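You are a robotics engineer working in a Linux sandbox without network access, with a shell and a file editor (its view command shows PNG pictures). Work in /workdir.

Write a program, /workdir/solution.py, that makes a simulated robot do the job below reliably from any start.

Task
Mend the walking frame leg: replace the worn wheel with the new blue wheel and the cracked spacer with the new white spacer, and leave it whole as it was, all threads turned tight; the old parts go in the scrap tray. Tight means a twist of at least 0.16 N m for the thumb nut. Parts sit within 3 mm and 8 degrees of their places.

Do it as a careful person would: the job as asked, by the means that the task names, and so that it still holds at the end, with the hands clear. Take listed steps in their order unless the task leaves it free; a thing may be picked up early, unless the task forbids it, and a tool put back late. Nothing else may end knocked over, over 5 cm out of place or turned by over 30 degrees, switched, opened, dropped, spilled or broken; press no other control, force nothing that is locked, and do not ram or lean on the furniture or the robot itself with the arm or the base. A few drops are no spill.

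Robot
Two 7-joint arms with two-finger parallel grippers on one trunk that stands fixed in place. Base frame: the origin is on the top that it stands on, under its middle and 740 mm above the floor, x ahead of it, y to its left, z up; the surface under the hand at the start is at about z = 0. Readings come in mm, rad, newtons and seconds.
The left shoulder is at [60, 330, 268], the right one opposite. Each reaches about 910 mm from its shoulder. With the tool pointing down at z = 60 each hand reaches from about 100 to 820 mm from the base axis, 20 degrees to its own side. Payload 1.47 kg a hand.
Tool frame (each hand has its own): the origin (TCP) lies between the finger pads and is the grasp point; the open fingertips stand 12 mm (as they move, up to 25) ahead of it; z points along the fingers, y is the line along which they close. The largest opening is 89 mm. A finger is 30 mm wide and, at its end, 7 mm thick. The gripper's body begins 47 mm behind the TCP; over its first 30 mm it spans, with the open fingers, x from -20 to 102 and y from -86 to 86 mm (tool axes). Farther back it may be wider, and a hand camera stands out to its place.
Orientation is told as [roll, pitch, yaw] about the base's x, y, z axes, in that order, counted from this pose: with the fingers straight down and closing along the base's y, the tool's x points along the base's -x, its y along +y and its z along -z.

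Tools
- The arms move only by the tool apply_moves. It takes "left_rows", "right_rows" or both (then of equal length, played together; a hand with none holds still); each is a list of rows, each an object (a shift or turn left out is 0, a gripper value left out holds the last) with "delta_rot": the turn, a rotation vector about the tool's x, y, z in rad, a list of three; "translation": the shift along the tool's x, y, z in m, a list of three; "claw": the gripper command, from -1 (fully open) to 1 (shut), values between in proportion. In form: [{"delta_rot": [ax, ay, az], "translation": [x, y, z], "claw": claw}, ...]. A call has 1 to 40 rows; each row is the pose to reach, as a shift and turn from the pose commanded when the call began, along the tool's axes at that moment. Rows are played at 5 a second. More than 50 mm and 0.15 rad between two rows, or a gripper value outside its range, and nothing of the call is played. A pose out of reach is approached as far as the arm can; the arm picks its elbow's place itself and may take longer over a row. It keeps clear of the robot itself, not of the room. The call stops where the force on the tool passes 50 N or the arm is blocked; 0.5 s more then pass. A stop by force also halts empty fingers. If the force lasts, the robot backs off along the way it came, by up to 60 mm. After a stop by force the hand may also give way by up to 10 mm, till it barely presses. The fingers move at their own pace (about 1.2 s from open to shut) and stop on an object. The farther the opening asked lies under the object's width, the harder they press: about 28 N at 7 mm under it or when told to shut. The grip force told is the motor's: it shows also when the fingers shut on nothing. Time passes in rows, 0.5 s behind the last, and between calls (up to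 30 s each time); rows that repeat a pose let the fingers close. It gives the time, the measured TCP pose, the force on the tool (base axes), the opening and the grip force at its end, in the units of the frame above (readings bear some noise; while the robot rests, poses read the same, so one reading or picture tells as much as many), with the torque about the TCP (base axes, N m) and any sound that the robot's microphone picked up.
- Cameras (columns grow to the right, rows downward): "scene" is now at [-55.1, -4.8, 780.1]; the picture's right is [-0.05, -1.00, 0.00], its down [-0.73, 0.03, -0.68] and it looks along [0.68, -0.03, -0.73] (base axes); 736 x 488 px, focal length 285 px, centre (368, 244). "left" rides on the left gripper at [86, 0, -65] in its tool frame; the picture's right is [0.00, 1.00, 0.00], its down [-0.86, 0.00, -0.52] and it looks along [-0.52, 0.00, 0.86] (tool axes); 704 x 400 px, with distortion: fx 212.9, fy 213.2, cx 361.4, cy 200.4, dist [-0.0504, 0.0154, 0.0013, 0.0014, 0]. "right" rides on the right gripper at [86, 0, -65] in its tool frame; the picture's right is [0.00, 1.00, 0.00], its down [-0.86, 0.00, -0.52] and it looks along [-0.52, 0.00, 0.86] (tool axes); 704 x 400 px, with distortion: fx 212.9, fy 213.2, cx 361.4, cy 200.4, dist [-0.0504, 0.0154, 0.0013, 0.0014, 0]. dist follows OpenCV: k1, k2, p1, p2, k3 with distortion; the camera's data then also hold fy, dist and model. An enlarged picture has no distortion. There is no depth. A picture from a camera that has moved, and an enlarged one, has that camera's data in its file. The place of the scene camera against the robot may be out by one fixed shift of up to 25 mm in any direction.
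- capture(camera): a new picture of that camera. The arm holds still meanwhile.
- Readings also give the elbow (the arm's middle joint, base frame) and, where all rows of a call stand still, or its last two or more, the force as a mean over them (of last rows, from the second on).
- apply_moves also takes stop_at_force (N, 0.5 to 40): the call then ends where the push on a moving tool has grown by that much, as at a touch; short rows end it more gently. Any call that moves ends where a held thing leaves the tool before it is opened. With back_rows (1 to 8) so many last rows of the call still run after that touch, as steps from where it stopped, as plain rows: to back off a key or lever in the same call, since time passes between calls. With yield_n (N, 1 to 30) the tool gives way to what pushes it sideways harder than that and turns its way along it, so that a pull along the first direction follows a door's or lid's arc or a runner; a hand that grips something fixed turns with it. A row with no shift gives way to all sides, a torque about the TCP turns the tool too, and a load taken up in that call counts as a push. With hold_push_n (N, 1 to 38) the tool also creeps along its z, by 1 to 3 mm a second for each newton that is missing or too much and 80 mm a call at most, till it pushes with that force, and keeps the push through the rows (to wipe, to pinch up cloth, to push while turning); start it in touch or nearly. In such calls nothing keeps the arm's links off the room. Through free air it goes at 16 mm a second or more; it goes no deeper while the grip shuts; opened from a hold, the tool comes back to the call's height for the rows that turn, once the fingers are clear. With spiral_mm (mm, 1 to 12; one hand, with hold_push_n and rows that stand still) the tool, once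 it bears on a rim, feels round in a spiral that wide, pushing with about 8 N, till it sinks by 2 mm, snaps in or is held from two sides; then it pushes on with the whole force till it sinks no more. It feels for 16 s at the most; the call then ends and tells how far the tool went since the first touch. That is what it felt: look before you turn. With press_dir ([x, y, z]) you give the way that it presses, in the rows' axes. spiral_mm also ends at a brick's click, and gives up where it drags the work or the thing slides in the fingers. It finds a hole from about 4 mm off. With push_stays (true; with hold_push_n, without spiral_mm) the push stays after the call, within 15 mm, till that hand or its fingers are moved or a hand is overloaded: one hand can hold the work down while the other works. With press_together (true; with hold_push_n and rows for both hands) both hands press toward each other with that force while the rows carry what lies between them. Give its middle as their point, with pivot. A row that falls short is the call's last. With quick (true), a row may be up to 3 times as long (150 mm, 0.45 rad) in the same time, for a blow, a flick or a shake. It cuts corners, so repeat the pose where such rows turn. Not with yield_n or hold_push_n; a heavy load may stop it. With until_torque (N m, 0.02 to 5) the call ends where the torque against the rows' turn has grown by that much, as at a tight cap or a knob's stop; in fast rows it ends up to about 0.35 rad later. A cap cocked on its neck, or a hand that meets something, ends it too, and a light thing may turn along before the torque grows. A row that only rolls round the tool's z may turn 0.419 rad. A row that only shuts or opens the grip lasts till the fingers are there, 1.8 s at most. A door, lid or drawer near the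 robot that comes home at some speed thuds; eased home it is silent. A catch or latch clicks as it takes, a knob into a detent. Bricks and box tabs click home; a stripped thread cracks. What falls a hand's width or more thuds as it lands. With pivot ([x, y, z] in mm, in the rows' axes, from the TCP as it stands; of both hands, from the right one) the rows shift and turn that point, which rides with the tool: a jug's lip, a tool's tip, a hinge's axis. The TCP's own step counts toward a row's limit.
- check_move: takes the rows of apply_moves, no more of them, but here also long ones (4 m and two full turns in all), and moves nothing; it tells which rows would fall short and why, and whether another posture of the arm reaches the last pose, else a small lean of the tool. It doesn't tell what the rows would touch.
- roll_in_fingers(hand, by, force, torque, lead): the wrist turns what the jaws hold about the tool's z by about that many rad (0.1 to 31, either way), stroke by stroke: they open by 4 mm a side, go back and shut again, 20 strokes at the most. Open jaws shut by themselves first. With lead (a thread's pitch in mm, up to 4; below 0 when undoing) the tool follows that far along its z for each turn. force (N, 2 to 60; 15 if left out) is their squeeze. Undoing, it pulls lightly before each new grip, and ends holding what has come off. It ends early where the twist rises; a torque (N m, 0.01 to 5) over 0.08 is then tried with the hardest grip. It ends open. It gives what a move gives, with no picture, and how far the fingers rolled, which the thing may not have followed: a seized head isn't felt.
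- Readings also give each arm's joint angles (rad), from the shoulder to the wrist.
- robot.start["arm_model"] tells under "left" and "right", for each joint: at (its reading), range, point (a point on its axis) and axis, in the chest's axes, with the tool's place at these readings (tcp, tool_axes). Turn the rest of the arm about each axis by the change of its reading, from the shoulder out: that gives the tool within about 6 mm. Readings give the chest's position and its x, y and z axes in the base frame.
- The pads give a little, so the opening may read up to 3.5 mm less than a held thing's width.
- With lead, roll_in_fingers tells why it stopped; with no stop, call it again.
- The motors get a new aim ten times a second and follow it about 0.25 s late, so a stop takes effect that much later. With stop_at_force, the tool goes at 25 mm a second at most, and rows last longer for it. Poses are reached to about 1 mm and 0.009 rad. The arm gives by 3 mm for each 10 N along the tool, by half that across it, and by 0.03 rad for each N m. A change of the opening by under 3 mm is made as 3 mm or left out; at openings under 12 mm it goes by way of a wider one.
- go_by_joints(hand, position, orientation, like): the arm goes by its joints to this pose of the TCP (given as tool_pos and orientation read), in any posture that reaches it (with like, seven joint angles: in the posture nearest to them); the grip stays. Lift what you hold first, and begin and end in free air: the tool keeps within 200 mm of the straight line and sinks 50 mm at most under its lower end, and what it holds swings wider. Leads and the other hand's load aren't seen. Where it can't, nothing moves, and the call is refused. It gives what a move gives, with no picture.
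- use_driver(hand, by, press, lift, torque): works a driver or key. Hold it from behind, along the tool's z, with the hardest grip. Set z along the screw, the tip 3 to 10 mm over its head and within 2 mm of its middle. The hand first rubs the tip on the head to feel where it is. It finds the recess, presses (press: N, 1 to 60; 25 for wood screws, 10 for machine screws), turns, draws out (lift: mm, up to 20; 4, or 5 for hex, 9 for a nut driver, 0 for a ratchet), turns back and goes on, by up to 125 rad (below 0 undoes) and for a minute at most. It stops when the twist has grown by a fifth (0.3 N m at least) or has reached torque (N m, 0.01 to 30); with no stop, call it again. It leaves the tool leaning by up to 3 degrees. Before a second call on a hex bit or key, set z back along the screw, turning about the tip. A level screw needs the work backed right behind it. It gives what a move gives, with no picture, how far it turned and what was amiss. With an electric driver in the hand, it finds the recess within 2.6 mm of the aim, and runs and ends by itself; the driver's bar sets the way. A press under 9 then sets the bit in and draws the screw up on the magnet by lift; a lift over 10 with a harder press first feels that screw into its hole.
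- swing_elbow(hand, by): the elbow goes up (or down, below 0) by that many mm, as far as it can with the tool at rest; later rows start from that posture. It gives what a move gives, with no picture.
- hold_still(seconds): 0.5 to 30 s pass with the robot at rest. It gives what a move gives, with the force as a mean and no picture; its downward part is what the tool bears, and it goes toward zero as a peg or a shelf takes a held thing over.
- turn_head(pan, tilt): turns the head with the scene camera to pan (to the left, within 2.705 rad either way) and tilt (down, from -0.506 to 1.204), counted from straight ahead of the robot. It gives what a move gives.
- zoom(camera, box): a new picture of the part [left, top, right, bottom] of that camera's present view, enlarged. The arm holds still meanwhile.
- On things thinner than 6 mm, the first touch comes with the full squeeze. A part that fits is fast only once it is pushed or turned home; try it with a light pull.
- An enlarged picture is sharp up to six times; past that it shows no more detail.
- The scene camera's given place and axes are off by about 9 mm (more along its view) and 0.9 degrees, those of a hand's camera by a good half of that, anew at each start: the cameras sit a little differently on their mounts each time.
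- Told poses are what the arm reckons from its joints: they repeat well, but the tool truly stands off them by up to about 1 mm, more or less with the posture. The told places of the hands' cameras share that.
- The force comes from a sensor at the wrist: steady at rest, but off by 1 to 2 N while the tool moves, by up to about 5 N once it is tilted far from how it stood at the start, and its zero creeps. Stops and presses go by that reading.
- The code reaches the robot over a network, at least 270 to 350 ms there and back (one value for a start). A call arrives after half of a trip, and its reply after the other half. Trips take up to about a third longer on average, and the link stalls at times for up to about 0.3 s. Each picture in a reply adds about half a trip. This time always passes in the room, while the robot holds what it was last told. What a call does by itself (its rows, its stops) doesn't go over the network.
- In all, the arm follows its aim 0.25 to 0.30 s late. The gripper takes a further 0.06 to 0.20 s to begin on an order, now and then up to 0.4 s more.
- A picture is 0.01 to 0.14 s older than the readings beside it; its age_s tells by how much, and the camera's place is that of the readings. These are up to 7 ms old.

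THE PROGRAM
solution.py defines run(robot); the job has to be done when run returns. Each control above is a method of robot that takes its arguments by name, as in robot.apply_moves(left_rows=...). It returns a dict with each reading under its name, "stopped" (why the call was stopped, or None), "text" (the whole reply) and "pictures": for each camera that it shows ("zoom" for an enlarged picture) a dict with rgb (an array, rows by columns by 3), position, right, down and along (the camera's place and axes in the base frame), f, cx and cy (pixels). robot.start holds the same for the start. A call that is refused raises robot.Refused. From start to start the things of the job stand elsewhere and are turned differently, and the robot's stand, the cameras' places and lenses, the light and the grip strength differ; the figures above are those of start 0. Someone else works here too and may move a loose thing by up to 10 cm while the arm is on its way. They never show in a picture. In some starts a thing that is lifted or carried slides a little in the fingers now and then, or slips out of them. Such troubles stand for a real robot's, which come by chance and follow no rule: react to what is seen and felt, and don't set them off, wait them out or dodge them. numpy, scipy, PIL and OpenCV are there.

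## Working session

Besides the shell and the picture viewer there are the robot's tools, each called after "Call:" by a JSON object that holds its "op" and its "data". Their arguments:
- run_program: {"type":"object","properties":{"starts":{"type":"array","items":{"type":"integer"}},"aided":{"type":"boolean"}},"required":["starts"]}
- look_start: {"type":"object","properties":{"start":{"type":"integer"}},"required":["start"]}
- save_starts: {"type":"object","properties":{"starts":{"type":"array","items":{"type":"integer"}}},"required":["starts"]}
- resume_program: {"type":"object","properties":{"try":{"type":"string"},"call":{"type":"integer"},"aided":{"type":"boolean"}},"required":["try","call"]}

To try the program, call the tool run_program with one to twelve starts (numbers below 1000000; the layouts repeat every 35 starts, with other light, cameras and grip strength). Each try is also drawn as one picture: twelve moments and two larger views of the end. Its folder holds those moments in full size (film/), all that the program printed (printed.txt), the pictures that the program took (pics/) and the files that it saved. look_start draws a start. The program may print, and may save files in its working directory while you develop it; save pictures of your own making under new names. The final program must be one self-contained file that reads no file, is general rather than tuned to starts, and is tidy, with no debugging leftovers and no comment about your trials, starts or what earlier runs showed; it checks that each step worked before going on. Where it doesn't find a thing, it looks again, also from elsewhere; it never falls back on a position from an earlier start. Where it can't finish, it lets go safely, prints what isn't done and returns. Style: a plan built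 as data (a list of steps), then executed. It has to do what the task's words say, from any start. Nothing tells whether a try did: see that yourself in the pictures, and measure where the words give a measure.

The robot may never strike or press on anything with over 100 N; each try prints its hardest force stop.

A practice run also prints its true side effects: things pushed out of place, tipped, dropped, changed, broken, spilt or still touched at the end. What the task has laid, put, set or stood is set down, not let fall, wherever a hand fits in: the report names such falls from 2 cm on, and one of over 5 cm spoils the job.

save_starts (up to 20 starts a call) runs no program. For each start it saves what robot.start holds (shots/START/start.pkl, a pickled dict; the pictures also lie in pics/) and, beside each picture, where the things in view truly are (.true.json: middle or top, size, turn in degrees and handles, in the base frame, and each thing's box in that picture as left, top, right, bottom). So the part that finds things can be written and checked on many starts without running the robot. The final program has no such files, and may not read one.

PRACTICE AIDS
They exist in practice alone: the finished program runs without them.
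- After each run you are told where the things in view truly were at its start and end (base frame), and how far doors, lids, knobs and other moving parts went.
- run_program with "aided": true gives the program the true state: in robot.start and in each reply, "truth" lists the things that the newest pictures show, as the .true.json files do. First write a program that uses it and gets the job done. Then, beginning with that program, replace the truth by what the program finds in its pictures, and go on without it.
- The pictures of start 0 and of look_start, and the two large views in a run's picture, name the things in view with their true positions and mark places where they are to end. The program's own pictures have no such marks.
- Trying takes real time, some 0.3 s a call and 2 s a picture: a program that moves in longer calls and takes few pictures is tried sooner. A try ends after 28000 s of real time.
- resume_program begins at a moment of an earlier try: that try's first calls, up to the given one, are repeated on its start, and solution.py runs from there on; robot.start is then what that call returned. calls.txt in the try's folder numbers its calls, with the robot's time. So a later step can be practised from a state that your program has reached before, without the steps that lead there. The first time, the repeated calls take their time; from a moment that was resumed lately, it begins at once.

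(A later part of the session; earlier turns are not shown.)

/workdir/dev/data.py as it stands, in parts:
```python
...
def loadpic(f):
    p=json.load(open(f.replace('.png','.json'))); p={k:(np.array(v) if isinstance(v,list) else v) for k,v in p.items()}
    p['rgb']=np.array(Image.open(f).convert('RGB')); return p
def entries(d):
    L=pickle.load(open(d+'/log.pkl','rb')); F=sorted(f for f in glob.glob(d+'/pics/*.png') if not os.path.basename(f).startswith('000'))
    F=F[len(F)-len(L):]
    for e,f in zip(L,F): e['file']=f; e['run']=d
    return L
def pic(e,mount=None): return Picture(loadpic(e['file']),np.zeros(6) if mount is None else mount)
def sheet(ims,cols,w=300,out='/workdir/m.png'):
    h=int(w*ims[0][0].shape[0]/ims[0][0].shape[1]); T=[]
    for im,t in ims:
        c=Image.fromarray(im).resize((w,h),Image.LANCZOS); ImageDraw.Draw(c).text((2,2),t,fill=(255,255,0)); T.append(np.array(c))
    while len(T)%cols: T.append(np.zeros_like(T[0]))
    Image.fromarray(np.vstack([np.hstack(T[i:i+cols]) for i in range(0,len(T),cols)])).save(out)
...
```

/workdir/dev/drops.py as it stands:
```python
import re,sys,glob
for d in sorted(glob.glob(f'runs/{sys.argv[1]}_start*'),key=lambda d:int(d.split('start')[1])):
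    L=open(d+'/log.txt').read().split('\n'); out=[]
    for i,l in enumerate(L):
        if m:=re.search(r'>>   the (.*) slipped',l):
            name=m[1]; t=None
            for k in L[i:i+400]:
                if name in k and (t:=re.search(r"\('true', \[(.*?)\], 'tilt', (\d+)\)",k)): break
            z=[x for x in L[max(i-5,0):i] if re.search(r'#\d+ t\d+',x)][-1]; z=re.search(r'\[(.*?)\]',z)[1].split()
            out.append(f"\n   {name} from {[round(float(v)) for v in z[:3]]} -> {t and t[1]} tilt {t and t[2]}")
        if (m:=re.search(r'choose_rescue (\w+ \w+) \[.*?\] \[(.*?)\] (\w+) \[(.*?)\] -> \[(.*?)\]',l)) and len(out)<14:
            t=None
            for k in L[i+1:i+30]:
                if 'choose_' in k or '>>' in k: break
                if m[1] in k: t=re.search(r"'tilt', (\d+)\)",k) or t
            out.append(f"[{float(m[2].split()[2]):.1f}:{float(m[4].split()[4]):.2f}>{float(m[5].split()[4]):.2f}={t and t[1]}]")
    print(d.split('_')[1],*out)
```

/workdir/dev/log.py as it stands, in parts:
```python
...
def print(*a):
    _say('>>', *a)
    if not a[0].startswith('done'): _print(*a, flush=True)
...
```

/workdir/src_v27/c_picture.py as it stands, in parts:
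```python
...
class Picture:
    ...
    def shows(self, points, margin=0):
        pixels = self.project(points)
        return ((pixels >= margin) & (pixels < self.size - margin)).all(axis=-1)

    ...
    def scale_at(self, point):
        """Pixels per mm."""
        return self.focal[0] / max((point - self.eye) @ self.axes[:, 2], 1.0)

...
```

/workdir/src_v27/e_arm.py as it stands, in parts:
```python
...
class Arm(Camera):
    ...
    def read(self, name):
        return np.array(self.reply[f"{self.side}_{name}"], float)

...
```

Call:
{"op": "run_program", "data": {"starts": [0,1,2,5,8,17,18,19,20,21,22,23], "aided": true}}

```text
start 0: the program ran to its end; ended at 1134 s after 326 calls; force stops 0; side effects: walker wheel old was dropped, not set down; picture: runs/031_start0/film.png
truly, at the start (base frame, mm): white spacer middle [622.0, 163.0, 8.0], turned -119.0 degrees; blue wheel middle [636.0, 41.0, 19.0], turned 41.0 degrees; steel collar middle [640.0, -110.0, 111.0], turned 90.0 degrees; thumb nut middle [640.0, -110.0, 124.0], turned 90.0 degrees; end cap middle [640.0, -110.0, 144.0], turned 90.0 degrees; worn wheel middle [640.0, -110.0, 87.0], turned 90.0 degrees; scrap tray top [746.0, -452.0, 4.0], turned 73.0 degrees; leaflet middle [403.0, -186.0, 133.0], turned 86.0 degrees
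truly, at the end (base frame, mm): 
  the steel collar slipped out of the fingers
  the worn wheel slipped out of the fingers
  no hand can bring the worn wheel to the tray for now
  no hand can bring the worn wheel to the tray
  no hand can bring the worn wheel to the tray
  no hand can bring the worn wheel to the tray
  no hand can bring the worn wheel to the tray
  no hand can bring the worn wheel to the tray
  no hand can bring the worn wheel to the tray
  no hand can bring the worn wheel to the tray
  no hand can bring the worn wheel to the tray
not done: leave the worn wheel in the scrap tray; leave the cracked spacer in the scrap tray; take the hands clear
real s 1691

start 1: the program ran to its end; ended at 950 s after 246 calls; force stops 0; side effects: none; picture: runs/031_start1/film.png
truly, at the start (base frame, mm): white spacer middle [748.0, 102.0, 8.0], turned 166.0 degrees; blue wheel middle [640.0, 58.0, 19.0], turned -175.0 degrees; thumb nut middle [640.0, -110.0, 124.0], turned 90.0 degrees; end cap middle [640.0, -110.0, 144.0], turned 90.0 degrees; worn wheel middle [640.0, -110.0, 87.0], turned 90.0 degrees; cracked spacer middle [640.0, -110.0, 60.0], turned 90.0 degrees; scrap tray top [757.0, -442.0, 4.0], turned 94.0 degrees; leaflet middle [382.0, -53.0, 133.0], turned 91.0 degrees
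truly, at the end (base frame, mm): white spacer middle [640.0, -110.0, 60.0], turned 154.0 degrees; blue wheel middle [640.0, -110.0, 87.0], turned 178.0 degrees; steel collar middle [640.0, -110.0, 111.0], turned 163.0 degrees; thumb nut middle [640.0, -110.0, 124.0], turned 126.0 degrees; end cap middle [640.0, -110.0, 144.0], turned 62.0 degrees; worn wheel middle [758.0, -409.0, 23.0], turned 74.0 degrees; cracked spacer middle [731.0, -505.0, 12.0], turned -152.0 degrees; scrap tray top [757.0, -442.0, 4.0], turned 94.0 degrees
  the steel collar slipped out of the fingers
  the blue wheel slipped out of the fingers
real s 1384

start 2: the program ran to its end; ended at 969 s after 272 calls; force stops 0; side effects: walker spacer old was dropped, not set down; picture: runs/031_start2/film.png
truly, at the start (base frame, mm): white spacer middle [457.0, -31.0, 8.0], turned 10.0 degrees; blue wheel middle [683.0, 122.0, 19.0], turned -55.0 degrees; thumb nut middle [540.0, -10.0, 124.0], turned 90.0 degrees; end cap middle [540.0, -10.0, 144.0], turned 90.0 degrees; worn wheel middle [540.0, -10.0, 87.0], turned 90.0 degrees; scrap tray top [632.0, -351.0, 4.0], turned 91.0 degrees; leaflet middle [323.0, 16.0, 133.0], turned 91.0 degrees
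truly, at the end (base frame, mm): 
  the cracked spacer slipped out of the fingers
  the fingers missed the blue wheel
  the blue wheel is not as it was
  the thumb nut slipped out of the fingers
real s 1376

start 5: the program ran to its end; ended at 999 s after 271 calls; force stops 0; side effects: walker wheel old was dropped, not set down; picture: runs/031_start5/film.png
truly, at the start (base frame, mm): white spacer middle [578.0, 56.0, 8.0], turned -39.0 degrees; blue wheel middle [793.0, -190.0, 19.0], turned -1.0 degrees; thumb nut middle [640.0, -110.0, 124.0], turned 90.0 degrees; end cap middle [640.0, -110.0, 144.0], turned 90.0 degrees; worn wheel middle [640.0, -110.0, 87.0], turned 90.0 degrees; cracked spacer middle [640.0, -110.0, 60.0], turned 90.0 degrees; scrap tray top [771.0, -432.0, 4.0], turned 60.0 degrees; leaflet middle [414.0, -114.0, 133.0], turned 93.0 degrees
truly, at the end (base frame, mm): 
  the worn wheel slipped out of the fingers
  the thumb nut slipped out of the fingers
real s 1429

start 8: the program ran to its end; ended at 796 s after 246 calls; force stops 0; side effects: walker spacer old was dropped, not set down; picture: runs/031_start8/film.png
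truly, at the start (base frame, mm): white spacer middle [583.0, 99.0, 8.0], turned 71.0 degrees; blue wheel middle [639.0, 225.0, 19.0], turned 93.0 degrees; steel collar middle [590.0, -10.0, 111.0], turned 90.0 degrees; thumb nut middle [590.0, -10.0, 124.0], turned 90.0 degrees; end cap middle [590.0, -10.0, 144.0], turned 90.0 degrees; worn wheel middle [590.0, -10.0, 87.0], turned 90.0 degrees; cracked spacer middle [590.0, -10.0, 60.0], turned 90.0 degrees; scrap tray top [675.0, -337.0, 4.0], turned 62.0 degrees; leaflet middle [355.0, -66.0, 133.0], turned 96.0 degrees
truly, at the end (base frame, mm): white spacer middle [654.0, 2.0, 11.0], turned 18.0 degrees; blue wheel middle [639.0, 225.0, 19.0], turned 93.0 degrees; steel collar middle [516.0, 65.0, 5.0], turned -180.0 degrees; thumb nut middle [716.0, -135.0, 8.0], turned 87.0 degrees; end cap middle [515.0, 141.0, 9.0], turned 99.0 degrees; worn wheel middle [660.0, -367.0, 23.0], turned 89.0 degrees; cracked spacer middle [642.0, -285.0, 12.0], turned 117.0 degrees; scrap tray top [675.0, -337.0, 4.0], turned 63.0 degrees
  the cracked spacer slipped out of the fingers
  the white spacer slipped out of the fingers
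  the arm did not get through
  the fingers missed the white spacer
  the white spacer is not as it was
  the white spacer slipped out of the fingers
  the fingers met something over the white spacer
  the fingers met something over the white spacer
  the fingers met something over the white spacer
  the fingers met something over the white spacer
not done: fit the white spacer; fit the blue wheel; refit the steel collar; screw the thumb nut on tight; press the end cap on; leave the worn wheel in the scrap tray; leave the cracked spacer in the scrap tray; take the hands clear
real s 1133

start 17: the program ran to its end; ended at 772 s after 277 calls; force stops 0; side effects: none; picture: runs/031_start17/film.png
truly, at the start (base frame, mm): white spacer middle [631.0, -4.0, 8.0], turned -56.0 degrees; blue wheel middle [545.0, 146.0, 19.0], turned 42.0 degrees; steel collar middle [540.0, -60.0, 111.0], turned 90.0 degrees; thumb nut middle [540.0, -60.0, 124.0], turned 90.0 degrees; end cap middle [540.0, -60.0, 144.0], turned 90.0 degrees; worn wheel middle [540.0, -60.0, 87.0], turned 90.0 degrees; cracked spacer middle [540.0, -60.0, 60.0], turned 90.0 degrees; scrap tray top [657.0, -413.0, 4.0], turned 59.0 degrees; leaflet middle [316.0, -7.0, 133.0], turned 92.0 degrees
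truly, at the end (base frame, mm): white spacer middle [631.0, -4.0, 8.0], turned -56.0 degrees; blue wheel middle [545.0, 146.0, 19.0], turned 42.0 degrees; steel collar middle [690.0, 113.0, 5.0], turned 85.0 degrees; thumb nut middle [559.0, -90.0, 93.0], turned 36.0 degrees; end cap middle [690.0, -135.0, 9.0], turned 90.0 degrees; worn wheel middle [540.0, -60.0, 87.0], turned 94.0 degrees; scrap tray top [657.0, -413.0, 4.0], turned 59.0 degrees
  the thumb nut slipped out of the fingers
  the thumb nut is nowhere to be seen for now
  the fingers met something over the worn wheel
  the fingers met something over the worn wheel
  the fingers met something over the worn wheel
  the fingers met something over the worn wheel
  the fingers met something over the worn wheel
  the fingers met something over the worn wheel
  the fingers met something over the worn wheel
  the fingers met something over the worn wheel
not done: lift off the worn wheel; lift off the cracked spacer; gather what has strayed; fit the white spacer; fit the blue wheel; refit the steel collar; screw the thumb nut on tight; press the end cap on; leave the worn wheel in the scrap tray; leave the cracked spacer in the scrap tray; take the hands clear
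real s 1122

start 18: the program ran to its end; ended at 1094 s after 385 calls; force stops 0; side effects: walker spacer old was dropped, not set down; picture: runs/031_start18/film.png
truly, at the start (base frame, mm): white spacer middle [713.0, 85.0, 8.0], turned 82.0 degrees; blue wheel middle [597.0, 172.0, 19.0], turned 8.0 degrees; steel collar middle [540.0, -10.0, 111.0], turned 90.0 degrees; thumb nut middle [540.0, -10.0, 124.0], turned 90.0 degrees; end cap middle [540.0, -10.0, 144.0], turned 90.0 degrees; worn wheel middle [540.0, -10.0, 87.0], turned 90.0 degrees; cracked spacer middle [540.0, -10.0, 60.0], turned 90.0 degrees; scrap tray top [581.0, -397.0, 4.0], turned 104.0 degrees; leaflet middle [273.0, 14.0, 133.0], turned 90.0 degrees
truly, at the end (base frame, mm): white spacer middle [540.0, -10.0, 60.0], turned 143.0 degrees; blue wheel middle [540.0, -10.0, 87.0], turned 40.0 degrees; steel collar middle [540.0, -10.0, 111.0], turned 90.0 degrees; thumb nut middle [610.0, -58.0, 8.0], turned -90.0 degrees; end cap middle [465.0, 115.0, 9.0], turned 128.0 degrees; worn wheel middle [553.0, -150.0, 74.0], turned 87.0 degrees; cracked spacer middle [504.0, -355.0, 12.0], turned 157.0 degrees; scrap tray top [581.0, -397.0, 4.0], turned 104.0 degrees
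  the worn wheel slipped out of the fingers
  the worn wheel is nowhere to be seen for now
  the cracked spacer slipped out of the fingers
  the blue wheel slipped out of the fingers
  the thumb nut slipped out of the fingers
  the fingers missed the thumb nut
  the fingers missed the thumb nut
  the fingers missed the thumb nut
  the fingers missed the thumb nut
  the fingers missed the thumb nut
  the fingers missed the thumb nut
  the fingers missed the thumb nut
not done: screw the thumb nut on tight; press the end cap on; leave the worn wheel in the scrap tray; leave the cracked spacer in the scrap tray; take the hands clear
real s 1661

start 19: the program ran to its end; ended at 915 s after 246 calls; force stops 0; side effects: none; picture: runs/031_start19/film.png
truly, at the start (base frame, mm): white spacer middle [497.0, -36.0, 8.0], turned -148.0 degrees; blue wheel middle [627.0, 142.0, 19.0], turned -90.0 degrees; steel collar middle [590.0, -10.0, 111.0], turned 90.0 degrees; thumb nut middle [590.0, -10.0, 124.0], turned 90.0 degrees; end cap middle [590.0, -10.0, 144.0], turned 90.0 degrees; worn wheel middle [590.0, -10.0, 87.0], turned 90.0 degrees; cracked spacer middle [590.0, -10.0, 60.0], turned 90.0 degrees; scrap tray top [693.0, -372.0, 4.0], turned 76.0 degrees; leaflet middle [326.0, 8.0, 133.0], turned 91.0 degrees
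truly, at the end (base frame, mm): white spacer middle [590.0, -10.0, 60.0], turned -126.0 degrees; blue wheel middle [590.0, -10.0, 87.0], turned -42.0 degrees; steel collar middle [590.0, -10.0, 111.0], turned 78.0 degrees; thumb nut middle [590.0, -10.0, 124.0], turned 28.0 degrees; end cap middle [590.0, -10.0, 144.0], turned 137.0 degrees; worn wheel middle [702.0, -345.0, 23.0], turned 67.0 degrees; cracked spacer middle [678.0, -435.0, 12.0], turned -131.0 degrees; scrap tray top [693.0, -375.0, 4.0], turned 76.0 degrees
  the end cap slipped out of the fingers
  the worn wheel slipped out of the fingers
real s 1300

start 20: the program ran to its end; ended at 2918 s after 1464 calls; force stops 0; side effects: none; picture: runs/031_start20/film.png
truly, at the start (base frame, mm): white spacer middle [542.0, 208.0, 8.0], turned 33.0 degrees; blue wheel middle [506.0, 80.0, 19.0], turned -103.0 degrees; steel collar middle [590.0, -10.0, 111.0], turned 90.0 degrees; thumb nut middle [590.0, -10.0, 124.0], turned 90.0 degrees; end cap middle [590.0, -10.0, 144.0], turned 90.0 degrees; worn wheel middle [590.0, -10.0, 87.0], turned 90.0 degrees; cracked spacer middle [590.0, -10.0, 60.0], turned 90.0 degrees; scrap tray top [706.0, -340.0, 4.0], turned 73.0 degrees; leaflet middle [321.0, -10.0, 133.0], turned 90.0 degrees
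truly, at the end (base frame, mm): white spacer middle [590.0, -10.0, 60.0], turned 93.0 degrees; blue wheel middle [590.0, -10.0, 87.0], turned -105.0 degrees; steel collar middle [590.0, -10.0, 111.0], turned -99.0 degrees; thumb nut middle [730.0, -351.0, 29.0], turned -92.0 degrees; end cap middle [716.0, -135.0, 9.0], turned 90.0 degrees; worn wheel middle [704.0, -376.0, 23.0], turned 73.0 degrees; cracked spacer middle [726.0, -280.0, 12.0], turned 74.0 degrees; scrap tray top [706.0, -340.0, 4.0], turned 73.0 degrees
  the thumb nut slipped out of the fingers
  the thumb nut is nowhere to be seen for now
  the thumb nut is nowhere to be seen for now
  the steel collar slipped out of the fingers
  the steel collar slipped out of the fingers
  the thumb nut is nowhere to be seen
  the thumb nut is nowhere to be seen
  the thumb nut is nowhere to be seen
  the thumb nut is nowhere to be seen
  the thumb nut is nowhere to be seen
  the thumb nut is nowhere to be seen
  the thumb nut is nowhere to be seen
  the thumb nut is nowhere to be seen
not done: screw the thumb nut on tight; press the end cap on; leave the worn wheel in the scrap tray; leave the cracked spacer in the scrap tray; take the hands clear
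real s 4141

start 21: the program ran to its end; ended at 1344 s after 442 calls; force stops 0; side effects: walker wheel old was dropped, not set down; picture: runs/031_start21/film.png
truly, at the start (base frame, mm): white spacer middle [615.0, -32.0, 8.0], turned 142.0 degrees; blue wheel middle [794.0, -15.0, 19.0], turned 57.0 degrees; steel collar middle [640.0, -110.0, 111.0], turned 90.0 degrees; thumb nut middle [640.0, -110.0, 124.0], turned 90.0 degrees; end cap middle [640.0, -110.0, 144.0], turned 90.0 degrees; worn wheel middle [640.0, -110.0, 87.0], turned 90.0 degrees; scrap tray top [741.0, -411.0, 4.0], turned 61.0 degrees; leaflet middle [402.0, -137.0, 133.0], turned 95.0 degrees
truly, at the end (base frame, mm): white spacer middle [640.0, -110.0, 60.0], turned 147.0 degrees; blue wheel middle [390.0, 239.0, 19.0], turned 41.0 degrees; steel collar middle [667.0, 14.0, 5.0], turned 120.0 degrees; thumb nut middle [540.0, 164.0, 8.0], turned 97.0 degrees; end cap middle [591.0, 64.0, 9.0], turned 91.0 degrees; worn wheel middle [663.0, -199.0, 74.0], turned 94.0 degrees; cracked spacer middle [771.0, -361.0, 12.0], turned -140.0 degrees; scrap tray top [741.0, -411.0, 4.0], turned 61.0 degrees
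  the worn wheel slipped out of the fingers
  the worn wheel is nowhere to be seen for now
  the blue wheel slipped out of the fingers
  the blue wheel does not go down the axle
  the blue wheel does not go down the axle
  the blue wheel does not go down the axle
  the blue wheel does not go down the axle
  the blue wheel does not go down the axle
  the blue wheel does not go down the axle
  the blue wheel does not go down the axle
not done: fit the blue wheel; refit the steel collar; screw the thumb nut on tight; press the end cap on; leave the worn wheel in the scrap tray; leave the cracked spacer in the scrap tray; take the hands clear
real s 2030

start 22: the program ran to its end; ended at 1133 s after 414 calls; force stops 0; side effects: none; picture: runs/031_start22/film.png
truly, at the start (base frame, mm): white spacer middle [558.0, 111.0, 8.0], turned -117.0 degrees; blue wheel middle [735.0, 136.0, 19.0], turned -4.0 degrees; thumb nut middle [590.0, 40.0, 124.0], turned 90.0 degrees; end cap middle [590.0, 40.0, 144.0], turned 90.0 degrees; worn wheel middle [590.0, 40.0, 87.0], turned 90.0 degrees; scrap tray top [689.0, -326.0, 4.0], turned 70.0 degrees; leaflet middle [384.0, -14.0, 133.0], turned 96.0 degrees
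truly, at the end (base frame, mm): white spacer middle [590.0, 40.0, 60.0], turned -179.0 degrees; blue wheel middle [590.0, 39.0, 87.0], turned 7.0 degrees; steel collar middle [537.0, -307.0, 5.0], turned -175.0 degrees; thumb nut middle [615.0, 240.0, 8.0], turned 85.0 degrees; end cap middle [513.0, -307.0, 9.0], turned 2.0 degrees; worn wheel middle [695.0, -300.0, 23.0], turned 90.0 degrees; cracked spacer middle [669.0, -383.0, 12.0], turned 49.0 degrees; scrap tray top [689.0, -326.0, 4.0], turned 70.0 degrees
  the end cap slipped out of the fingers
  no hand can bring the end cap to the bench for now
  the steel collar slipped out of the fingers
  no hand can bring the steel collar to the bench for now
  no hand can bring the steel collar to the bench for now
  the end cap is not as it was
  the end cap is not as it was
  the end cap is not as it was
  the fingers missed the end cap
  no hand can bring the steel collar to the bench for now
  the fingers missed the end cap
  no hand can bring the steel collar to the bench for now
  the end cap is not as it was
  the end cap is not as it was
  the white spacer is not as it was
  no hand can bring the steel collar to the axle
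  no hand can bring the steel collar to the axle
  no hand can bring the steel collar to the axle
  no hand can bring the steel collar to the axle
  no hand can bring the steel collar to the axle
  no hand can bring the steel collar to the axle
  no hand can bring the steel collar to the axle
  no hand can bring the steel collar to the axle
not done: refit the steel collar; screw the thumb nut on tight; press the end cap on; leave the worn wheel in the scrap tray; leave the cracked spacer in the scrap tray; take the hands clear
real s 1709

start 23: the program ran to its end; ended at 973 s after 275 calls; force stops 0; side effects: none; picture: runs/031_start23/film.png
truly, at the start (base frame, mm): white spacer middle [631.0, 425.0, 8.0], turned -55.0 degrees; blue wheel middle [493.0, 401.0, 19.0], turned 32.0 degrees; steel collar middle [540.0, 90.0, 111.0], turned 90.0 degrees; thumb nut middle [540.0, 90.0, 124.0], turned 90.0 degrees; end cap middle [540.0, 90.0, 144.0], turned 90.0 degrees; worn wheel middle [540.0, 90.0, 87.0], turned 90.0 degrees; scrap tray top [674.0, -257.0, 4.0], turned 112.0 degrees; leaflet middle [281.0, 0.0, 133.0], turned 91.0 degrees
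truly, at the end (base frame, mm): white spacer middle [540.0, 90.0, 60.0], turned -84.0 degrees; blue wheel middle [540.0, 90.0, 87.0], turned 30.0 degrees; steel collar middle [540.0, 90.0, 111.0], turned 102.0 degrees; thumb nut middle [540.0, 90.0, 124.0], turned 92.0 degrees; end cap middle [540.0, 90.0, 144.0], turned 111.0 degrees; worn wheel middle [665.0, -231.0, 23.0], turned 80.0 degrees; cracked spacer middle [701.0, -314.0, 12.0], turned -121.0 degrees; scrap tray top [674.0, -257.0, 4.0], turned 112.0 degrees; yarn peg middle [510.0, -660.0, 69.0], turned 90.0 degrees
  the steel collar slipped out of the fingers
  the white spacer slipped out of the fingers
real s 1362
```

```bash
cd /workdir && python3 dev/drops.py 031; cat dev/tl.sh; cat dev/log.py | head -70; cat dev/vlog.py
```

```text
start0 
   steel collar from [339, 192, 76] -> 439.0, 116.0, 5.0 tilt 180 
   worn wheel from [754, -420, 103] -> None tilt None
start1 
   steel collar from [491, -485, 76] -> 512.0, -447.0, 5.0 tilt 180 
   blue wheel from [640, -109, 217] -> 641.0, -12.0, 19.0 tilt 0
start2 
   cracked spacer from [634, -284, 83] -> 685.0, -303.0, 12.0 tilt 0 
   thumb nut from [538, -10, 194] -> 692.0, -117.0, 8.0 tilt 180
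start5 
   worn wheel from [750, -457, 103] -> 779.0, -391.0, 23.0 tilt 0 
   thumb nut from [641, -111, 194] -> 340.0, 266.0, 8.0 tilt 180 [1.0:-0.26>-0.26=None]
start8 
   cracked spacer from [703, -277, 84] -> 642.0, -285.0, 12.0 tilt 180 
   white spacer from [586, -6, 199] -> 450.0, 367.0, 11.0 tilt 90 [0.0:0.52>-0.52=0] 
   white spacer from [610, 8, 195] -> 654.0, 2.0, 11.0 tilt 90 [0.0:-0.52>0.52=90] [0.0:0.52>-0.52=90] [0.0:0.52>-0.52=90] [0.0:-0.52>0.52=90]
start17 
   thumb nut from [664, -212, 76] -> 558.0, -91.0, 93.0 tilt 55
start18 
   worn wheel from [560, -201, 238] -> 554.0, -155.0, 74.0 tilt 0 
   cracked spacer from [570, -355, 82] -> 504.0, -355.0, 12.0 tilt 0 
   blue wheel from [555, 40, 237] -> 558.0, 106.0, 19.0 tilt 0 
   thumb nut from [540, -10, 194] -> 610.0, -58.0, 8.0 tilt 0
start19 
   end cap from [513, 91, 75] -> 561.0, 31.0, 101.0 tilt 0 
   worn wheel from [702, -340, 99] -> 713.0, -174.0, 19.0 tilt 0
start20 
   thumb nut from [687, 117, 75] -> 606.0, 19.0, 97.0 tilt 27 
   steel collar from [640, 141, 52] -> 640.0, 125.0, 5.0 tilt 0 
   steel collar from [591, -11, 193] -> 569.0, 126.0, 5.0 tilt 180
start21 
   worn wheel from [724, -441, 100] -> 663.0, -198.0, 74.0 tilt 0 
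   blue wheel from [635, -108, 218] -> 775.0, -44.0, 19.0 tilt 0
start22 
   end cap from [616, 215, 75] -> 587.0, 103.0, 9.0 tilt 88 
   steel collar from [714, 291, 75] -> None tilt None [0.0:0.00>0.00=None] [0.0:0.00>0.00=None] [0.0:0.00>0.00=None] [0.0:0.00>0.00=None] [0.0:0.00>0.00=87] [0.0:0.00>0.00=87] [0.0:0.00>0.00=87] [0.0:0.00>0.00=88]
start23 
   steel collar from [666, 15, 75] -> 679.0, 16.0, 5.0 tilt 180 
   white spacer from [546, 92, 198] -> 523.0, 170.0, 8.0 tilt 0
# usage: tl.sh RUN START first-line picture-indices
tail -n +$3 runs/$1_start$2/log.txt | cut -c1-230 | sed 's/  */ /g; s/q237.*el [0-9]*//; s/<_tent//; s/<attempt//'
python3 - <<F
exec(open('/workdir/dev/data.py').read())
L=entries('runs/$1_start$2'); sheet([(loadpic(L[i]['file'])['rgb'],str(L[i]['n'])) for i in ($4) if i<len(L)],3,w=480)
F


# ======== dev hooks: logging
import pickle, time as _time
np.set_printoptions(precision=2, suppress=True, linewidth=200)
LOG = []
STATE = {}
_print = print
def _say(*a):
    with open('log.txt', 'a') as f: _print('   ', *a, file=f)
def print(*a):
    _say('>>', *a)
    if not a[0].startswith('done'): _print(*a, flush=True)
_do = Arm.do
_KNOWN = ('time', 'left_', 'right_', 'chest', 'head pan', 'left joints allow', 'right joints allow', 'truth')
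def _logged_do(self, control, **arguments):
    import sys
    stopped = _do(self, control, **arguments)
    STATE['n'] = STATE.get('n', 0) + 1
    f = sys._getframe(1); names = []
    while f and len(names) < 3:
        if f.f_code.co_name not in ('play', 'follow'): names.append(f.f_code.co_name)
        f = f.f_back
    extra = [l[:110] for l in self.reply['text'].split('\n') if not l.startswith(_KNOWN)]
    q = self.read('joint angles')
    _say(f"#{STATE['n']} t{self.reply['time']:.0f} {self.side[0]} {'<'.join(names[:2])}", self.pose, 'F', self.read('ft_force'), 'Mz', self.read('moment')[2], 'gap', self.gap, 'q237', q[[1, 2, 6]], 'el', int(np.linalg.norm(self.read('elbow') - self.reach.posture(self.pose[None])[3][0])), *extra)
    return stopped
Arm.do = _logged_do
class _Robot:
    def __init__(s, robot):
        s.r = robot; s.Refused = robot.Refused; s.start = dict(robot.start)
        if 'left' not in (s.start.get('pictures') or {}) or 'scene' not in s.start['pictures']:
            s.start['pictures'] = {c: robot.capture(camera=c)['pictures'][c] for c in ('left', 'right', 'scene')}
    def __getattr__(s, name):
        fn = getattr(s.r, name)
        if name == 'turn_head': STATE['n'] = STATE.get('n', 0) + 1
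        if name not in ('zoom', 'capture'): return fn
        def call(**kw):
            import sys
            r = fn(**kw); STATE['n'] = STATE.get('n', 0) + 1
            data = next(iter(r['pictures'].values()))
            data['truth'] = {t['name']: t for t in r.get('truth', [])}
            f = sys._getframe(1); names = []
            while f and len(names) < 4: names.append(f.f_code.co_name); f = f.f_back
            job = STATE['job']; arm = job.arms.get(kw['camera'])
            e = dict(n=STATE['n'], cam=kw['camera'], why=names, truth=data['truth'], parts={k: (p.place, p.base, p.axis) for k, p in job.world.parts.items()})
            fl = sys._getframe(2).f_locals
            if 'part' in fl: e['part'] = fl['part'].name
            elif 'hold' in fl: e['part'] = fl['hold'].part.name
            if arm: e.update(position=arm.position, axes=arm.axes, gap=arm.gap, mount=arm.mount, hold=arm.hold and (arm.hold.part.name, arm.hold.offset, arm.hold.axis))
            data['n'] = STATE['n']
            e['world'] = pickle.dumps({k: v for k, v in vars(job.world).items() if k not in ('parts', 'bare_spots')}); e['head'] = job.head.mount
            LOG.append(e); pickle.dump(LOG, open('log.pkl', 'wb'))
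            return r
        return call
_init = Job.__init__
def _logged_init(self, robot):
    STATE['job'] = self; _init(self, robot)
Job.__init__ = _logged_init
_run = run
def run(robot):
    t0 = _time.time()
    try: _run(_Robot(robot))
    except SystemExit: pass
    print('real s', round(_time.time() - t0))


# ======== dev hooks: vision logging
def _tr(picture, name):
    t = picture.data.get('truth', {}).get(name)
    return t and ('true', t['centre'], 'tilt', t['tilt'])
def _wrap(name, show):
    fn = globals()[name]
    def w(*a, **k):
        r = fn(*a, **k); _say('   ', name, *show(r, *a)); return r
    globals()[name] = w
_mv = lambda r: r and f'{r.side} {r.take} -> {r.put} {r.place} cost {r.cost:.0f}'
_nm = lambda kind: next(n for n, k in KINDS.items() if k is kind)
_wrap('find_part', lambda r, p, w, part, pt, reach: ('#%s' % p.data.get('n'), part.name, pt.round(), reach, [(round(float(s), 2), (b + a * part.kind.height / 2).round(1).tolist(), round(float(a[2]))) for s, b, a in sorted(r, key=lambda f: -f[0])[:2]], _tr(p, part.name)))
_wrap('find_on_axle', lambda r, p, kind, axle: ('#%s' % p.data.get('n'), _nm(kind), round(r[0], 2), r[1], _tr(p, _nm(kind))))
_wrap('find_held', lambda r, p, arm: ('#%s' % p.data.get('n'), arm.hold.part.name, round(r[0], 2), r[1], 'was', arm.hold.offset, _tr(p, arm.hold.part.name)))
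_wrap('solve_mount', lambda r, s, part: (part.name, len(s), r[0][:3], np.degrees(r[0][3:]), r[1], round(r[2], 1), _tr(s[0][0], part.name)))
_wrap('find_tray', lambda r, p: (r and (r[0], np.degrees(r[1])), p.data.get('truth', {}).get('scrap tray')))
_wrap('choose_transfer', lambda r, w, part, *a: (part.name, _mv(r)))
_wrap('choose_rescue', lambda r, w, part, *a: (part.name, part.middle, part.axis, _mv(r)))
```

```bash
cd /workdir && for r in 020 021 025 027; do for d in runs/${r}_start*; do if grep -q "slipped" $d/printed.txt 2>/dev/null; then echo "== $d"; grep -n -B3 "slipped" $d/log.txt | grep -v "^--" | cut -c1-170 | head -14; fi; done; done
```

```text
== runs/021_start1
== runs/021_start16
== runs/021_start8
== runs/025_start16
36-    #38 t72 r strain<pull_off [591.6  -59.6  172.9    0.47  -0.  ] F [ 0.3 -0.3 -0.2] Mz 0.01 gap 17.7 q237 [ 0.47 -0.04 -0.01] el 4
37-    #39 t74 r rise<take [591.3  -59.9  193.9    0.47  -0.  ] F [-0.3  0.  -0.1] Mz 0.0 gap 17.7 q237 [ 0.45 -0.04 -0.01] el 3
38-    #40 t77 r go<travel [591.3   65.   117.7    1.23  -0.  ] F [-0.6  0.1  0.3] Mz 0.01 gap 0.0 q237 [ 0.78  0.12 -0.55] el 13 heard: thud stopped in row 14 (right han
39:    >>   the end cap slipped out of the fingers
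83-    #80 t436 r open_to<grip [590.3  -60.3  132.7    0.47  -0.  ] F [-0.6  0.5 -0.4] Mz -0.01 gap 22.1 q237 [0.51 0.15 0.06] el 15
84-    #81 t439 r rise<take [590.6  -60.9  194.1    0.47  -0.  ] F [-0.3 -0.5 -1.1] Mz -0.02 gap 22.1 q237 [0.45 0.16 0.05] el 13
85-    #82 t444 r go<travel [490.5  214.8  128.6    0.49   0.  ] F [-0.4 -0.5 -0.5] Mz -0.01 gap 0.0 q237 [0.96 0.2  0.47] el 15 heard: thud stopped in row 17 (right hand
86:    >>   the steel collar slipped out of the fingers
== runs/025_start4
93-    #102 t408 l open_to<grip [539.    -9.5  133.5   -0.62   0.01] F [ 0.4 -0.2  0.1] Mz 0.0 gap 23.7 q237 [0.5  0.23 0.09] el 23
94-    #103 t413 l rise<take [539.1   -8.8  193.2   -0.62   0.01] F [ 0.2 -0.2 -0.3] Mz -0.01 gap 23.7 q237 [0.43 0.24 0.07] el 20
95-    #104 t417 l go<travel [688.5  115.9   74.3   -0.52  -0.01] F [-0.1 -0.1  0. ] Mz 0.0 gap 0.0 q237 [ 0.84  0.14 -0.14] el 16 stopped in row 17 (left hand): the held
96:    >>   the steel collar slipped out of the fingers
== runs/025_start8
147-    #142 t542 l open_to<grip [641.1  225.    46.4   -0.18   0.  ] F [0.  0.5 0.6] Mz 0.01 gap 29.3 q237 [0.63 0.11 0.06] el 14
148-    #143 t546 l rise<take [640.7  224.    94.6   -0.18   0.  ] F [-0.4  0.3 -1. ] Mz -0.01 gap 29.3 q237 [0.55 0.11 0.05] el 12
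149-    #144 t549 l go<travel [606.6   65.7  233.    -0.18  -0.  ] F [-0.8  0.1  0.1] Mz -0.01 gap 0.0 q237 [0.48 0.19 0.33] el 15 heard: thud stopped in row 14 (left han
150:    >>   the blue wheel slipped out of the fingers
== runs/027_start16
162-    #154 t548 l grip<take [490.7  212.9   27.    -0.27  -0.01] F [-0.1  0.4  0.3] Mz -0.01 gap 46.0 q237 [0.29 0.03 0.  ] el 1
163-    #155 t550 l open_to<grip [490.8  213.    27.3   -0.26  -0.01] F [-0.2  0.4  0.4] Mz -0.02 gap 22.1 q237 [0.29 0.02 0.  ] el 1
164-    #156 t551 l rise<take [490.4  212.9   48.3   -0.26  -0.01] F [-0.3  0.5 -0.3] Mz -0.02 gap 0.0 q237 [0.23 0.02 0.02] el 1 stopped in row 5 (left hand): the held t
165:    >>   the steel collar slipped out of the fingersgrep: runs/021_start1/log.txt: No such file or directory
grep: runs/021_start16/log.txt: No such file or directory
grep: runs/021_start8/log.txt: No such file or directory
```

```bash
cd /workdir && cat dev/data.py; for s in 17 20; do echo == $s; grep -n -A28 "slipped" runs/031_start$s/log.txt | cut -c1-210 | sed 's/  */ /g; s/q237.*el [0-9]*//' | head -32; done
```

```text
import glob,json,pickle,os,numpy as np
from PIL import Image, ImageDraw
exec(''.join(open(f).read() for f in sorted(glob.glob('/workdir/src/*.py'))))
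np.set_printoptions(precision=2,suppress=True,linewidth=170)
def loadpic(f):
    p=json.load(open(f.replace('.png','.json'))); p={k:(np.array(v) if isinstance(v,list) else v) for k,v in p.items()}
    p['rgb']=np.array(Image.open(f).convert('RGB')); return p
def entries(d):
    L=pickle.load(open(d+'/log.pkl','rb')); F=sorted(f for f in glob.glob(d+'/pics/*.png') if not os.path.basename(f).startswith('000'))
    F=F[len(F)-len(L):]
    for e,f in zip(L,F): e['file']=f; e['run']=d
    return L
def pic(e,mount=None): return Picture(loadpic(e['file']),np.zeros(6) if mount is None else mount)
def sheet(ims,cols,w=300,out='/workdir/m.png'):
    h=int(w*ims[0][0].shape[0]/ims[0][0].shape[1]); T=[]
    for im,t in ims:
        c=Image.fromarray(im).resize((w,h),Image.LANCZOS); ImageDraw.Draw(c).text((2,2),t,fill=(255,255,0)); T.append(np.array(c))
    while len(T)%cols: T.append(np.zeros_like(T[0]))
    Image.fromarray(np.vstack([np.hstack(T[i:i+cols]) for i in range(0,len(T),cols)])).save(out)
RUNS=sorted(glob.glob('/workdir/runs/02[01]_start*'))
def overlay(p,kind,base,axis=UP,reach=None,size=480):
    fr,out,h=frames_toward(p.eye,base[None],axis[None]); pts,ways,seen=edges_of(kind,out,h)
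    px=p.project(base+pts[0]@fr[0])[seen[0]]; c=p.project(base+axis*kind.height/2); r=int((reach or kind.radius*1.6)*p.scale_at(base))
    im=Image.fromarray(p.rgb).transform((size,size),Image.EXTENT,(c[0]-r+.5,c[1]-r+.5,c[0]+r+.5,c[1]+r+.5),Image.BICUBIC); D=ImageDraw.Draw(im)
    for q in (px-c+r)*size/2/r: D.ellipse([q[0]-1.5,q[1]-1.5,q[0]+1.5,q[1]+1.5],fill=(0,255,0))
    return np.array(im)
SURVEY=sorted((d for d in glob.glob('/workdir/runs/02[234]_start*') if not d.endswith('start6')),key=lambda d:int(d.split('start')[1]))
def alltruth(L):
    T={}
    for e in L: T.update(e['truth'])
    return T
== 17
60: >> the thumb nut slipped out of the fingers
61- #58 t299 r open_to<recover [ 664.2 -211.9 75.3 0.59 0. ] F [-0.4 0.3 0.1] Mz 0.0 gap 53.6 
62- #59 t301 r rise<rise_clear [ 664.3 -211.7 105.3 0.59 0. ] F [-0.9 0.2 -0.1] Mz -0.01 gap 53.6 
63- #60 t304 r go<_dropping_go [ 539.6 -235.2 339.6 2.3 0.01] F [-0.3 -0.4 0. ] Mz 0.0 gap 88.8 
64- find_on_axle #61 thumb nut 0.0 [540.98 -61.5 127.69] ('true', [558.0, -91.0, 93.0], 'tilt', 55)
65- find_part #62 thumb nut [ 664. -212. 0.] 135 [(0.19, [595.8, -162.5, 15.8], 0), (0.19, [601.2, -220.1, 15.8], 0)] ('true', [558.0, -91.0, 93.0], 'tilt', 55)
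66- find_part #63 thumb nut [540. -61. 89.] 62.5 [(0.38, [526.6, -96.3, 104.8], 0), (0.28, [561.6, -97.2, 104.8], 0)] ('true', [558.0, -91.0, 93.0], 'tilt', 55)
67- find_part #64 thumb nut [ 543. -141. 13.] 117.0 [(0.2, [595.0, -218.3, 28.8], 0), (0.19, [590.4, -217.0, 28.8], 0)] ('true', [558.0, -91.0, 93.0], 'tilt', 55)
68- find_part #65 thumb nut [ 780. -301. 0.] 135 [(0.19, [859.8, -357.4, 15.8], 0), (0.15, [874.9, -359.1, 15.8], 0)] ('true', [558.0, -91.0, 93.0], 'tilt', 55)
69- find_part #66 thumb nut [ 540. -301. 0.] 135 [(0.22, [596.9, -222.5, 15.8], 0), (0.21, [596.3, -219.1, 15.8], 0)] ('true', [558.0, -91.0, 93.0], 'tilt', 55)
70- find_part #67 thumb nut [780. -61. 0.] 135 [(0.18, [829.1, 34.5, 15.8], 0), (0.17, [829.1, -79.7, 15.8], 0)] ('true', [558.0, -91.0, 93.0], 'tilt', 55)
71- find_part #68 thumb nut [540. -61. 0.] 135 [(0.18, [610.1, -125.1, 15.8], 0), (0.17, [597.0, -164.4, 15.8], 0)] ('true', [558.0, -91.0, 93.0], 'tilt', 55)
72- find_part #69 thumb nut [ 780. -541. 0.] 135 [(0.17, [825.5, -626.2, 15.8], 0), (0.16, [825.2, -529.4, 15.8], 0)] ('true', [558.0, -91.0, 93.0], 'tilt', 55)
73- find_part #70 thumb nut [ 540. -541. 0.] 135 [(0.26, [531.3, -633.8, 15.8], 0), (0.24, [536.1, -625.8, 15.8], 0)] ('true', [558.0, -91.0, 93.0], 'tilt', 55)
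74- find_part #71 thumb nut [ 300. -301. 0.] 135 [] ('true', [558.0, -91.0, 93.0], 'tilt', 55)
75- find_part #72 thumb nut [780. 179. 0.] 135 [(0.14, [888.7, 155.3, 15.8], 0), (0.1, [911.2, 51.0, 15.8], 0)] ('true', [558.0, -91.0, 93.0], 'tilt', 55)
76- find_part #73 thumb nut [ 300. -541. 0.] 135 [(0.03, [175.1, -436.7, 15.8], 0)] ('true', [558.0, -91.0, 93.0], 'tilt', 55)
77- #74 t325 r go<_dropping_go [527.4 -96.2 180.5 0.46 -0. ] F [-0.3 0.1 0.1] Mz 0.0 gap 88.8 
78- find_part #75 thumb nut [527. -96. 89.] 20 [(0.22, [527.2, -85.2, 104.8], 0), (0.21, [538.9, -89.5, 104.8], 0)] ('true', [558.0, -91.0, 93.0], 'tilt', 55)
79- find_part #76 thumb nut [527. -96. 89.] 80 [(0.23, [461.3, -113.3, 104.8], 0), (0.22, [561.3, -91.8, 97.0], 1)] ('true', [558.0, -91.0, 93.0], 'tilt', 55)
80- #77 t331 r go<_dropping_go [526.3 -96.2 179.7 1.76 0. ] F [-0.5 0.1 0.5] Mz 0.01 gap 88.8 
81- find_part #78 thumb nut [527. -96. 89.] 20 [(0.27, [512.7, -75.0, 104.8], 0), (0.22, [523.8, -84.8, 104.8], 0)] ('true', [558.0, -91.0, 93.0], 'tilt', 55)
82- find_part #79 thumb nut [527. -96. 89.] 80 [(0.31, [513.2, -75.4, 104.8], 0), (0.3, [540.7, -26.3, 104.8], 0)] ('true', [558.0, -91.0, 93.0], 'tilt', 55)
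83- #80 t340 r go<_dropping_go [526.9 -96.2 209. -0.71 0. ] F [-0.3 0. 0.1] Mz 0.01 gap 88.8 
84- #81 t341 r go<_dropping_go [526. -96.7 180. -0.84 -0. ] F [-0.4 0.1 0.1] Mz 0.01 gap 88.8 
85- find_part #82 thumb nut [527. -96. 89.] 20 [(0.15, [524.0, -86.1, 97.0], 1), (0.14, [545.8, -105.0, 104.8], 0)] ('true', [558.0, -91.0, 93.0], 'tilt', 55)
86- find_part #83 thumb nut [527. -96. 89.] 80 [(0.33, [546.8, -137.4, 104.8], 0), (0.3, [540.6, -38.7, 104.8], 0)] ('true', [558.0, -91.0, 93.0], 'tilt', 55)
87- #84 t347 r go<_dropping_go [ 540.8 -236.2 340.1 -1.9 0.01] F [-0.8 0.3 0.4] Mz 0.0 gap 88.8 
88- find_on_axle #85 thumb nut 0.12 [539.14 -60.9 116.88] ('true', [558.0, -91.0, 93.0], 'tilt', 55)
== 20
75: >> the thumb nut slipped out of the fingers
76- #78 t352 l open_to<recover [687.1 117.1 74.8 -0.52 0.01] F [-0.1 0. 0.3] Mz 0.0 gap 53.6 
77- #79 t354 l rise<rise_clear [687.3 117.6 105.5 -0.52 0.01] F [ 0.1 0.2 -0.1] Mz 0.0 gap 53.6 
78- #80 t359 l go<_dropping_go [523.2 172.8 338.5 1.77 0.01] F [ 0.4 -0.2 -0.2] Mz 0.01 gap 88.4 
79- find_on_axle #81 thumb nut 0.05 [591.32 -11.38 138.5 ] ('true', [606.0, 19.0, 97.0], 'tilt', 27)
80- find_part #82 thumb nut [687. 117. 0.] 135 [(0.18, [652.6, 17.3, 15.8], 0), (0.18, [639.6, 17.9, 15.8], 0)] ('true', [606.0, 19.0, 97.0], 'tilt', 27)
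81- find_part #83 thumb nut [591. -11. 89.] 62.5 [(0.31, [607.6, 24.0, 104.8], 0), (0.3, [606.9, 8.6, 104.8], 0)] ('true', [606.0, 19.0, 97.0], 'tilt', 27)
82- find_part #84 thumb nut [507. 81. 21.] 62.5 [(0.24, [481.9, 101.3, 36.8], 0), (0.21, [505.7, 115.3, 29.0], 1)] ('true', [606.0, 19.0, 97.0], 'tilt', 27)
83- find_part #85 thumb nut [596. -91. 13.] 117.0 [(0.16, [672.8, -8.4, 28.8], 0), (0.14, [653.4, 22.7, 21.0], 1)] ('true', [606.0, 19.0, 97.0], 'tilt', 27)
84- find_part #86 thumb nut [591. 229. 0.] 135 [(0.05, [566.4, 104.9, 15.8], 0), (0.05, [506.3, 148.3, 15.8], 0)] ('true', [606.0, 19.0, 97.0], 'tilt', 27)
85- find_part #87 thumb nut [591. -11. 0.] 135 [(0.18, [652.4, 17.6, 15.8], 0), (0.15, [656.1, 12.0, 15.8], 0)] ('true', [606.0, 19.0, 97.0], 'tilt', 27)
86- find_part #88 thumb nut [831. 229. 0.] 135 [(0.26, [875.9, 308.5, 15.8], 0), (0.23, [876.6, 320.6, 15.8], 0)] ('true', [606.0, 19.0, 97.0], 'tilt', 27)
87- find_part #89 thumb nut [831. -11. 0.] 135 [(0.21, [884.8, -130.8, 15.8], 0), (0.2, [891.0, -137.1, 15.8], 0)] ('true', [606.0, 19.0, 97.0], 'tilt', 27)
88- find_part #90 thumb nut [351. 229. 0.] 135 [(0.08, [230.5, 286.6, 15.8], 0), (0.07, [231.8, 274.3, 8.0], 1)] ('true', [606.0, 19.0, 97.0], 'tilt', 27)
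89- find_part #91 thumb nut [351. -11. 0.] 135 [] ('true', [606.0, 19.0, 97.0], 'tilt', 27)
90- find_part #92 thumb nut [ 591. -251. 0.] 135 [(0.17, [628.6, -243.6, 15.8], 0), (0.17, [632.9, -243.4, 15.8], 0)] ('true', [606.0, 19.0, 97.0], 'tilt', 27)
91- find_part #93 thumb nut [ 831. -251. 0.] 135 [(0.24, [910.0, -228.6, 15.8], 0), (0.23, [941.6, -201.7, 15.8], 0)] ('true', [606.0, 19.0, 97.0], 'tilt', 27)
92- find_part #94 thumb nut [ 351. -251. 0.] 135 [(0.18, [357.0, -365.9, 15.8], 0), (0.16, [355.5, -360.1, 15.8], 0)] ('true', [606.0, 19.0, 97.0], 'tilt', 27)
93- find_part #95 thumb nut [ 591. -491. 0.] 135 [] ('true', [606.0, 19.0, 97.0], 'tilt', 27)
94- find_part #96 thumb nut [ 351. -491. 0.] 135 [(0.2, [344.6, -420.8, 15.8], 0), (0.19, [349.5, -401.5, 15.8], 0)] ('true', [606.0, 19.0, 97.0], 'tilt', 27)
95- #97 t387 l go<_dropping_go [523.3 172.7 340.4 -0.85 0. ] F [0.5 0.1 0.1] Mz 0.01 gap 88.4 
96- #98 t390 l go<_dropping_go [524.6 173. 340. -2.43 -0. ] F [ 0.2 0.1 -0.1] Mz 0.01 gap 88.4 
97- find_on_axle #99 thumb nut 0.18 [592.91 -9.49 123.69] ('true', [606.0, 19.0, 97.0], 'tilt', 27)
98- find_part #100 thumb nut [687. 117. 0.] 135 [(0.14, [553.7, 27.3, 15.8], 0), (0.11, [559.1, 31.4, 15.8], 0)] ('true', [606.0, 19.0, 97.0], 'tilt', 27)
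99- find_part #101 thumb nut [591. -11. 89.] 62.5 [(0.28, [611.4, -13.7, 104.8], 0), (0.26, [605.9, 17.6, 97.0], 1)] ('true', [606.0, 19.0, 97.0], 'tilt', 27)
100- find_part #102 thumb nut [507. 81. 21.] 62.5 [(0.27, [501.8, 114.7, 36.8], 0), (0.24, [540.7, 71.3, 36.8], 0)] ('true', [606.0, 19.0, 97.0], 'tilt', 27)
101- find_part #103 thumb nut [596. -91. 13.] 117.0 [(0.18, [629.6, -205.8, 28.8], 0), (0.18, [635.5, -147.5, 28.8], 0)] ('true', [606.0, 19.0, 97.0], 'tilt', 27)
102- find_part #104 thumb nut [591. 229. 0.] 135 [] ('true', [606.0, 19.0, 97.0], 'tilt', 27)
103- find_part #105 thumb nut [591. -11. 0.] 135 [(0.17, [571.7, 30.2, 15.8], 0), (0.12, [561.2, 31.7, 15.8], 0)] ('true', [606.0, 19.0, 97.0], 'tilt', 27)
--
423: >> the steel collar slipped out of the fingers
424- #410 t1030 l open_to<recover [640.2 141.2 52. -0.31 -0. ] F [ 0.6 0.1 -0.2] Mz 0.02 gap 45.6 
```

```bash
cd /workdir && cat > /tmp/v.py <<'F'
exec(open('/workdir/dev/data.py').read())
ims=[]
for s,ns in ((17,(63,75,78)),(20,(83,101,None)),):
    L={e['n']:e for e in entries(f'runs/031_start{s}')}
    for n in ns:
        if n: ims.append((loadpic(L[n]['file'])['rgb'],f'{s} #{n}'))
L=entries('runs/031_start20'); e=[e for e in L if e.get('part')=='thumb nut' and 'thumb nut' in e['truth'] and e['truth']['thumb nut']['centre'][1]<-300]
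print(len(e), e[0]['truth']['thumb nut'])
def near(e):
    p=pic(e); c=np.array(e['truth']['thumb nut']['centre']); return p.scale_at(c)*p.shows(c,40)
e=max(e,key=near); ims.append((loadpic(e['file'])['rgb'],f"20 #{e['n']}"))
sheet(ims,3,w=500)
F
python3 /tmp/v.py
```

```text
898 {'name': 'thumb nut', 'centre': [730.0, -351.0, 29.0], 'size': [32.0, 32.0, 16.0], 'yaw': -92.0, 'tilt': 55, 'foot_top_z': [7.0, 51.0]}
```

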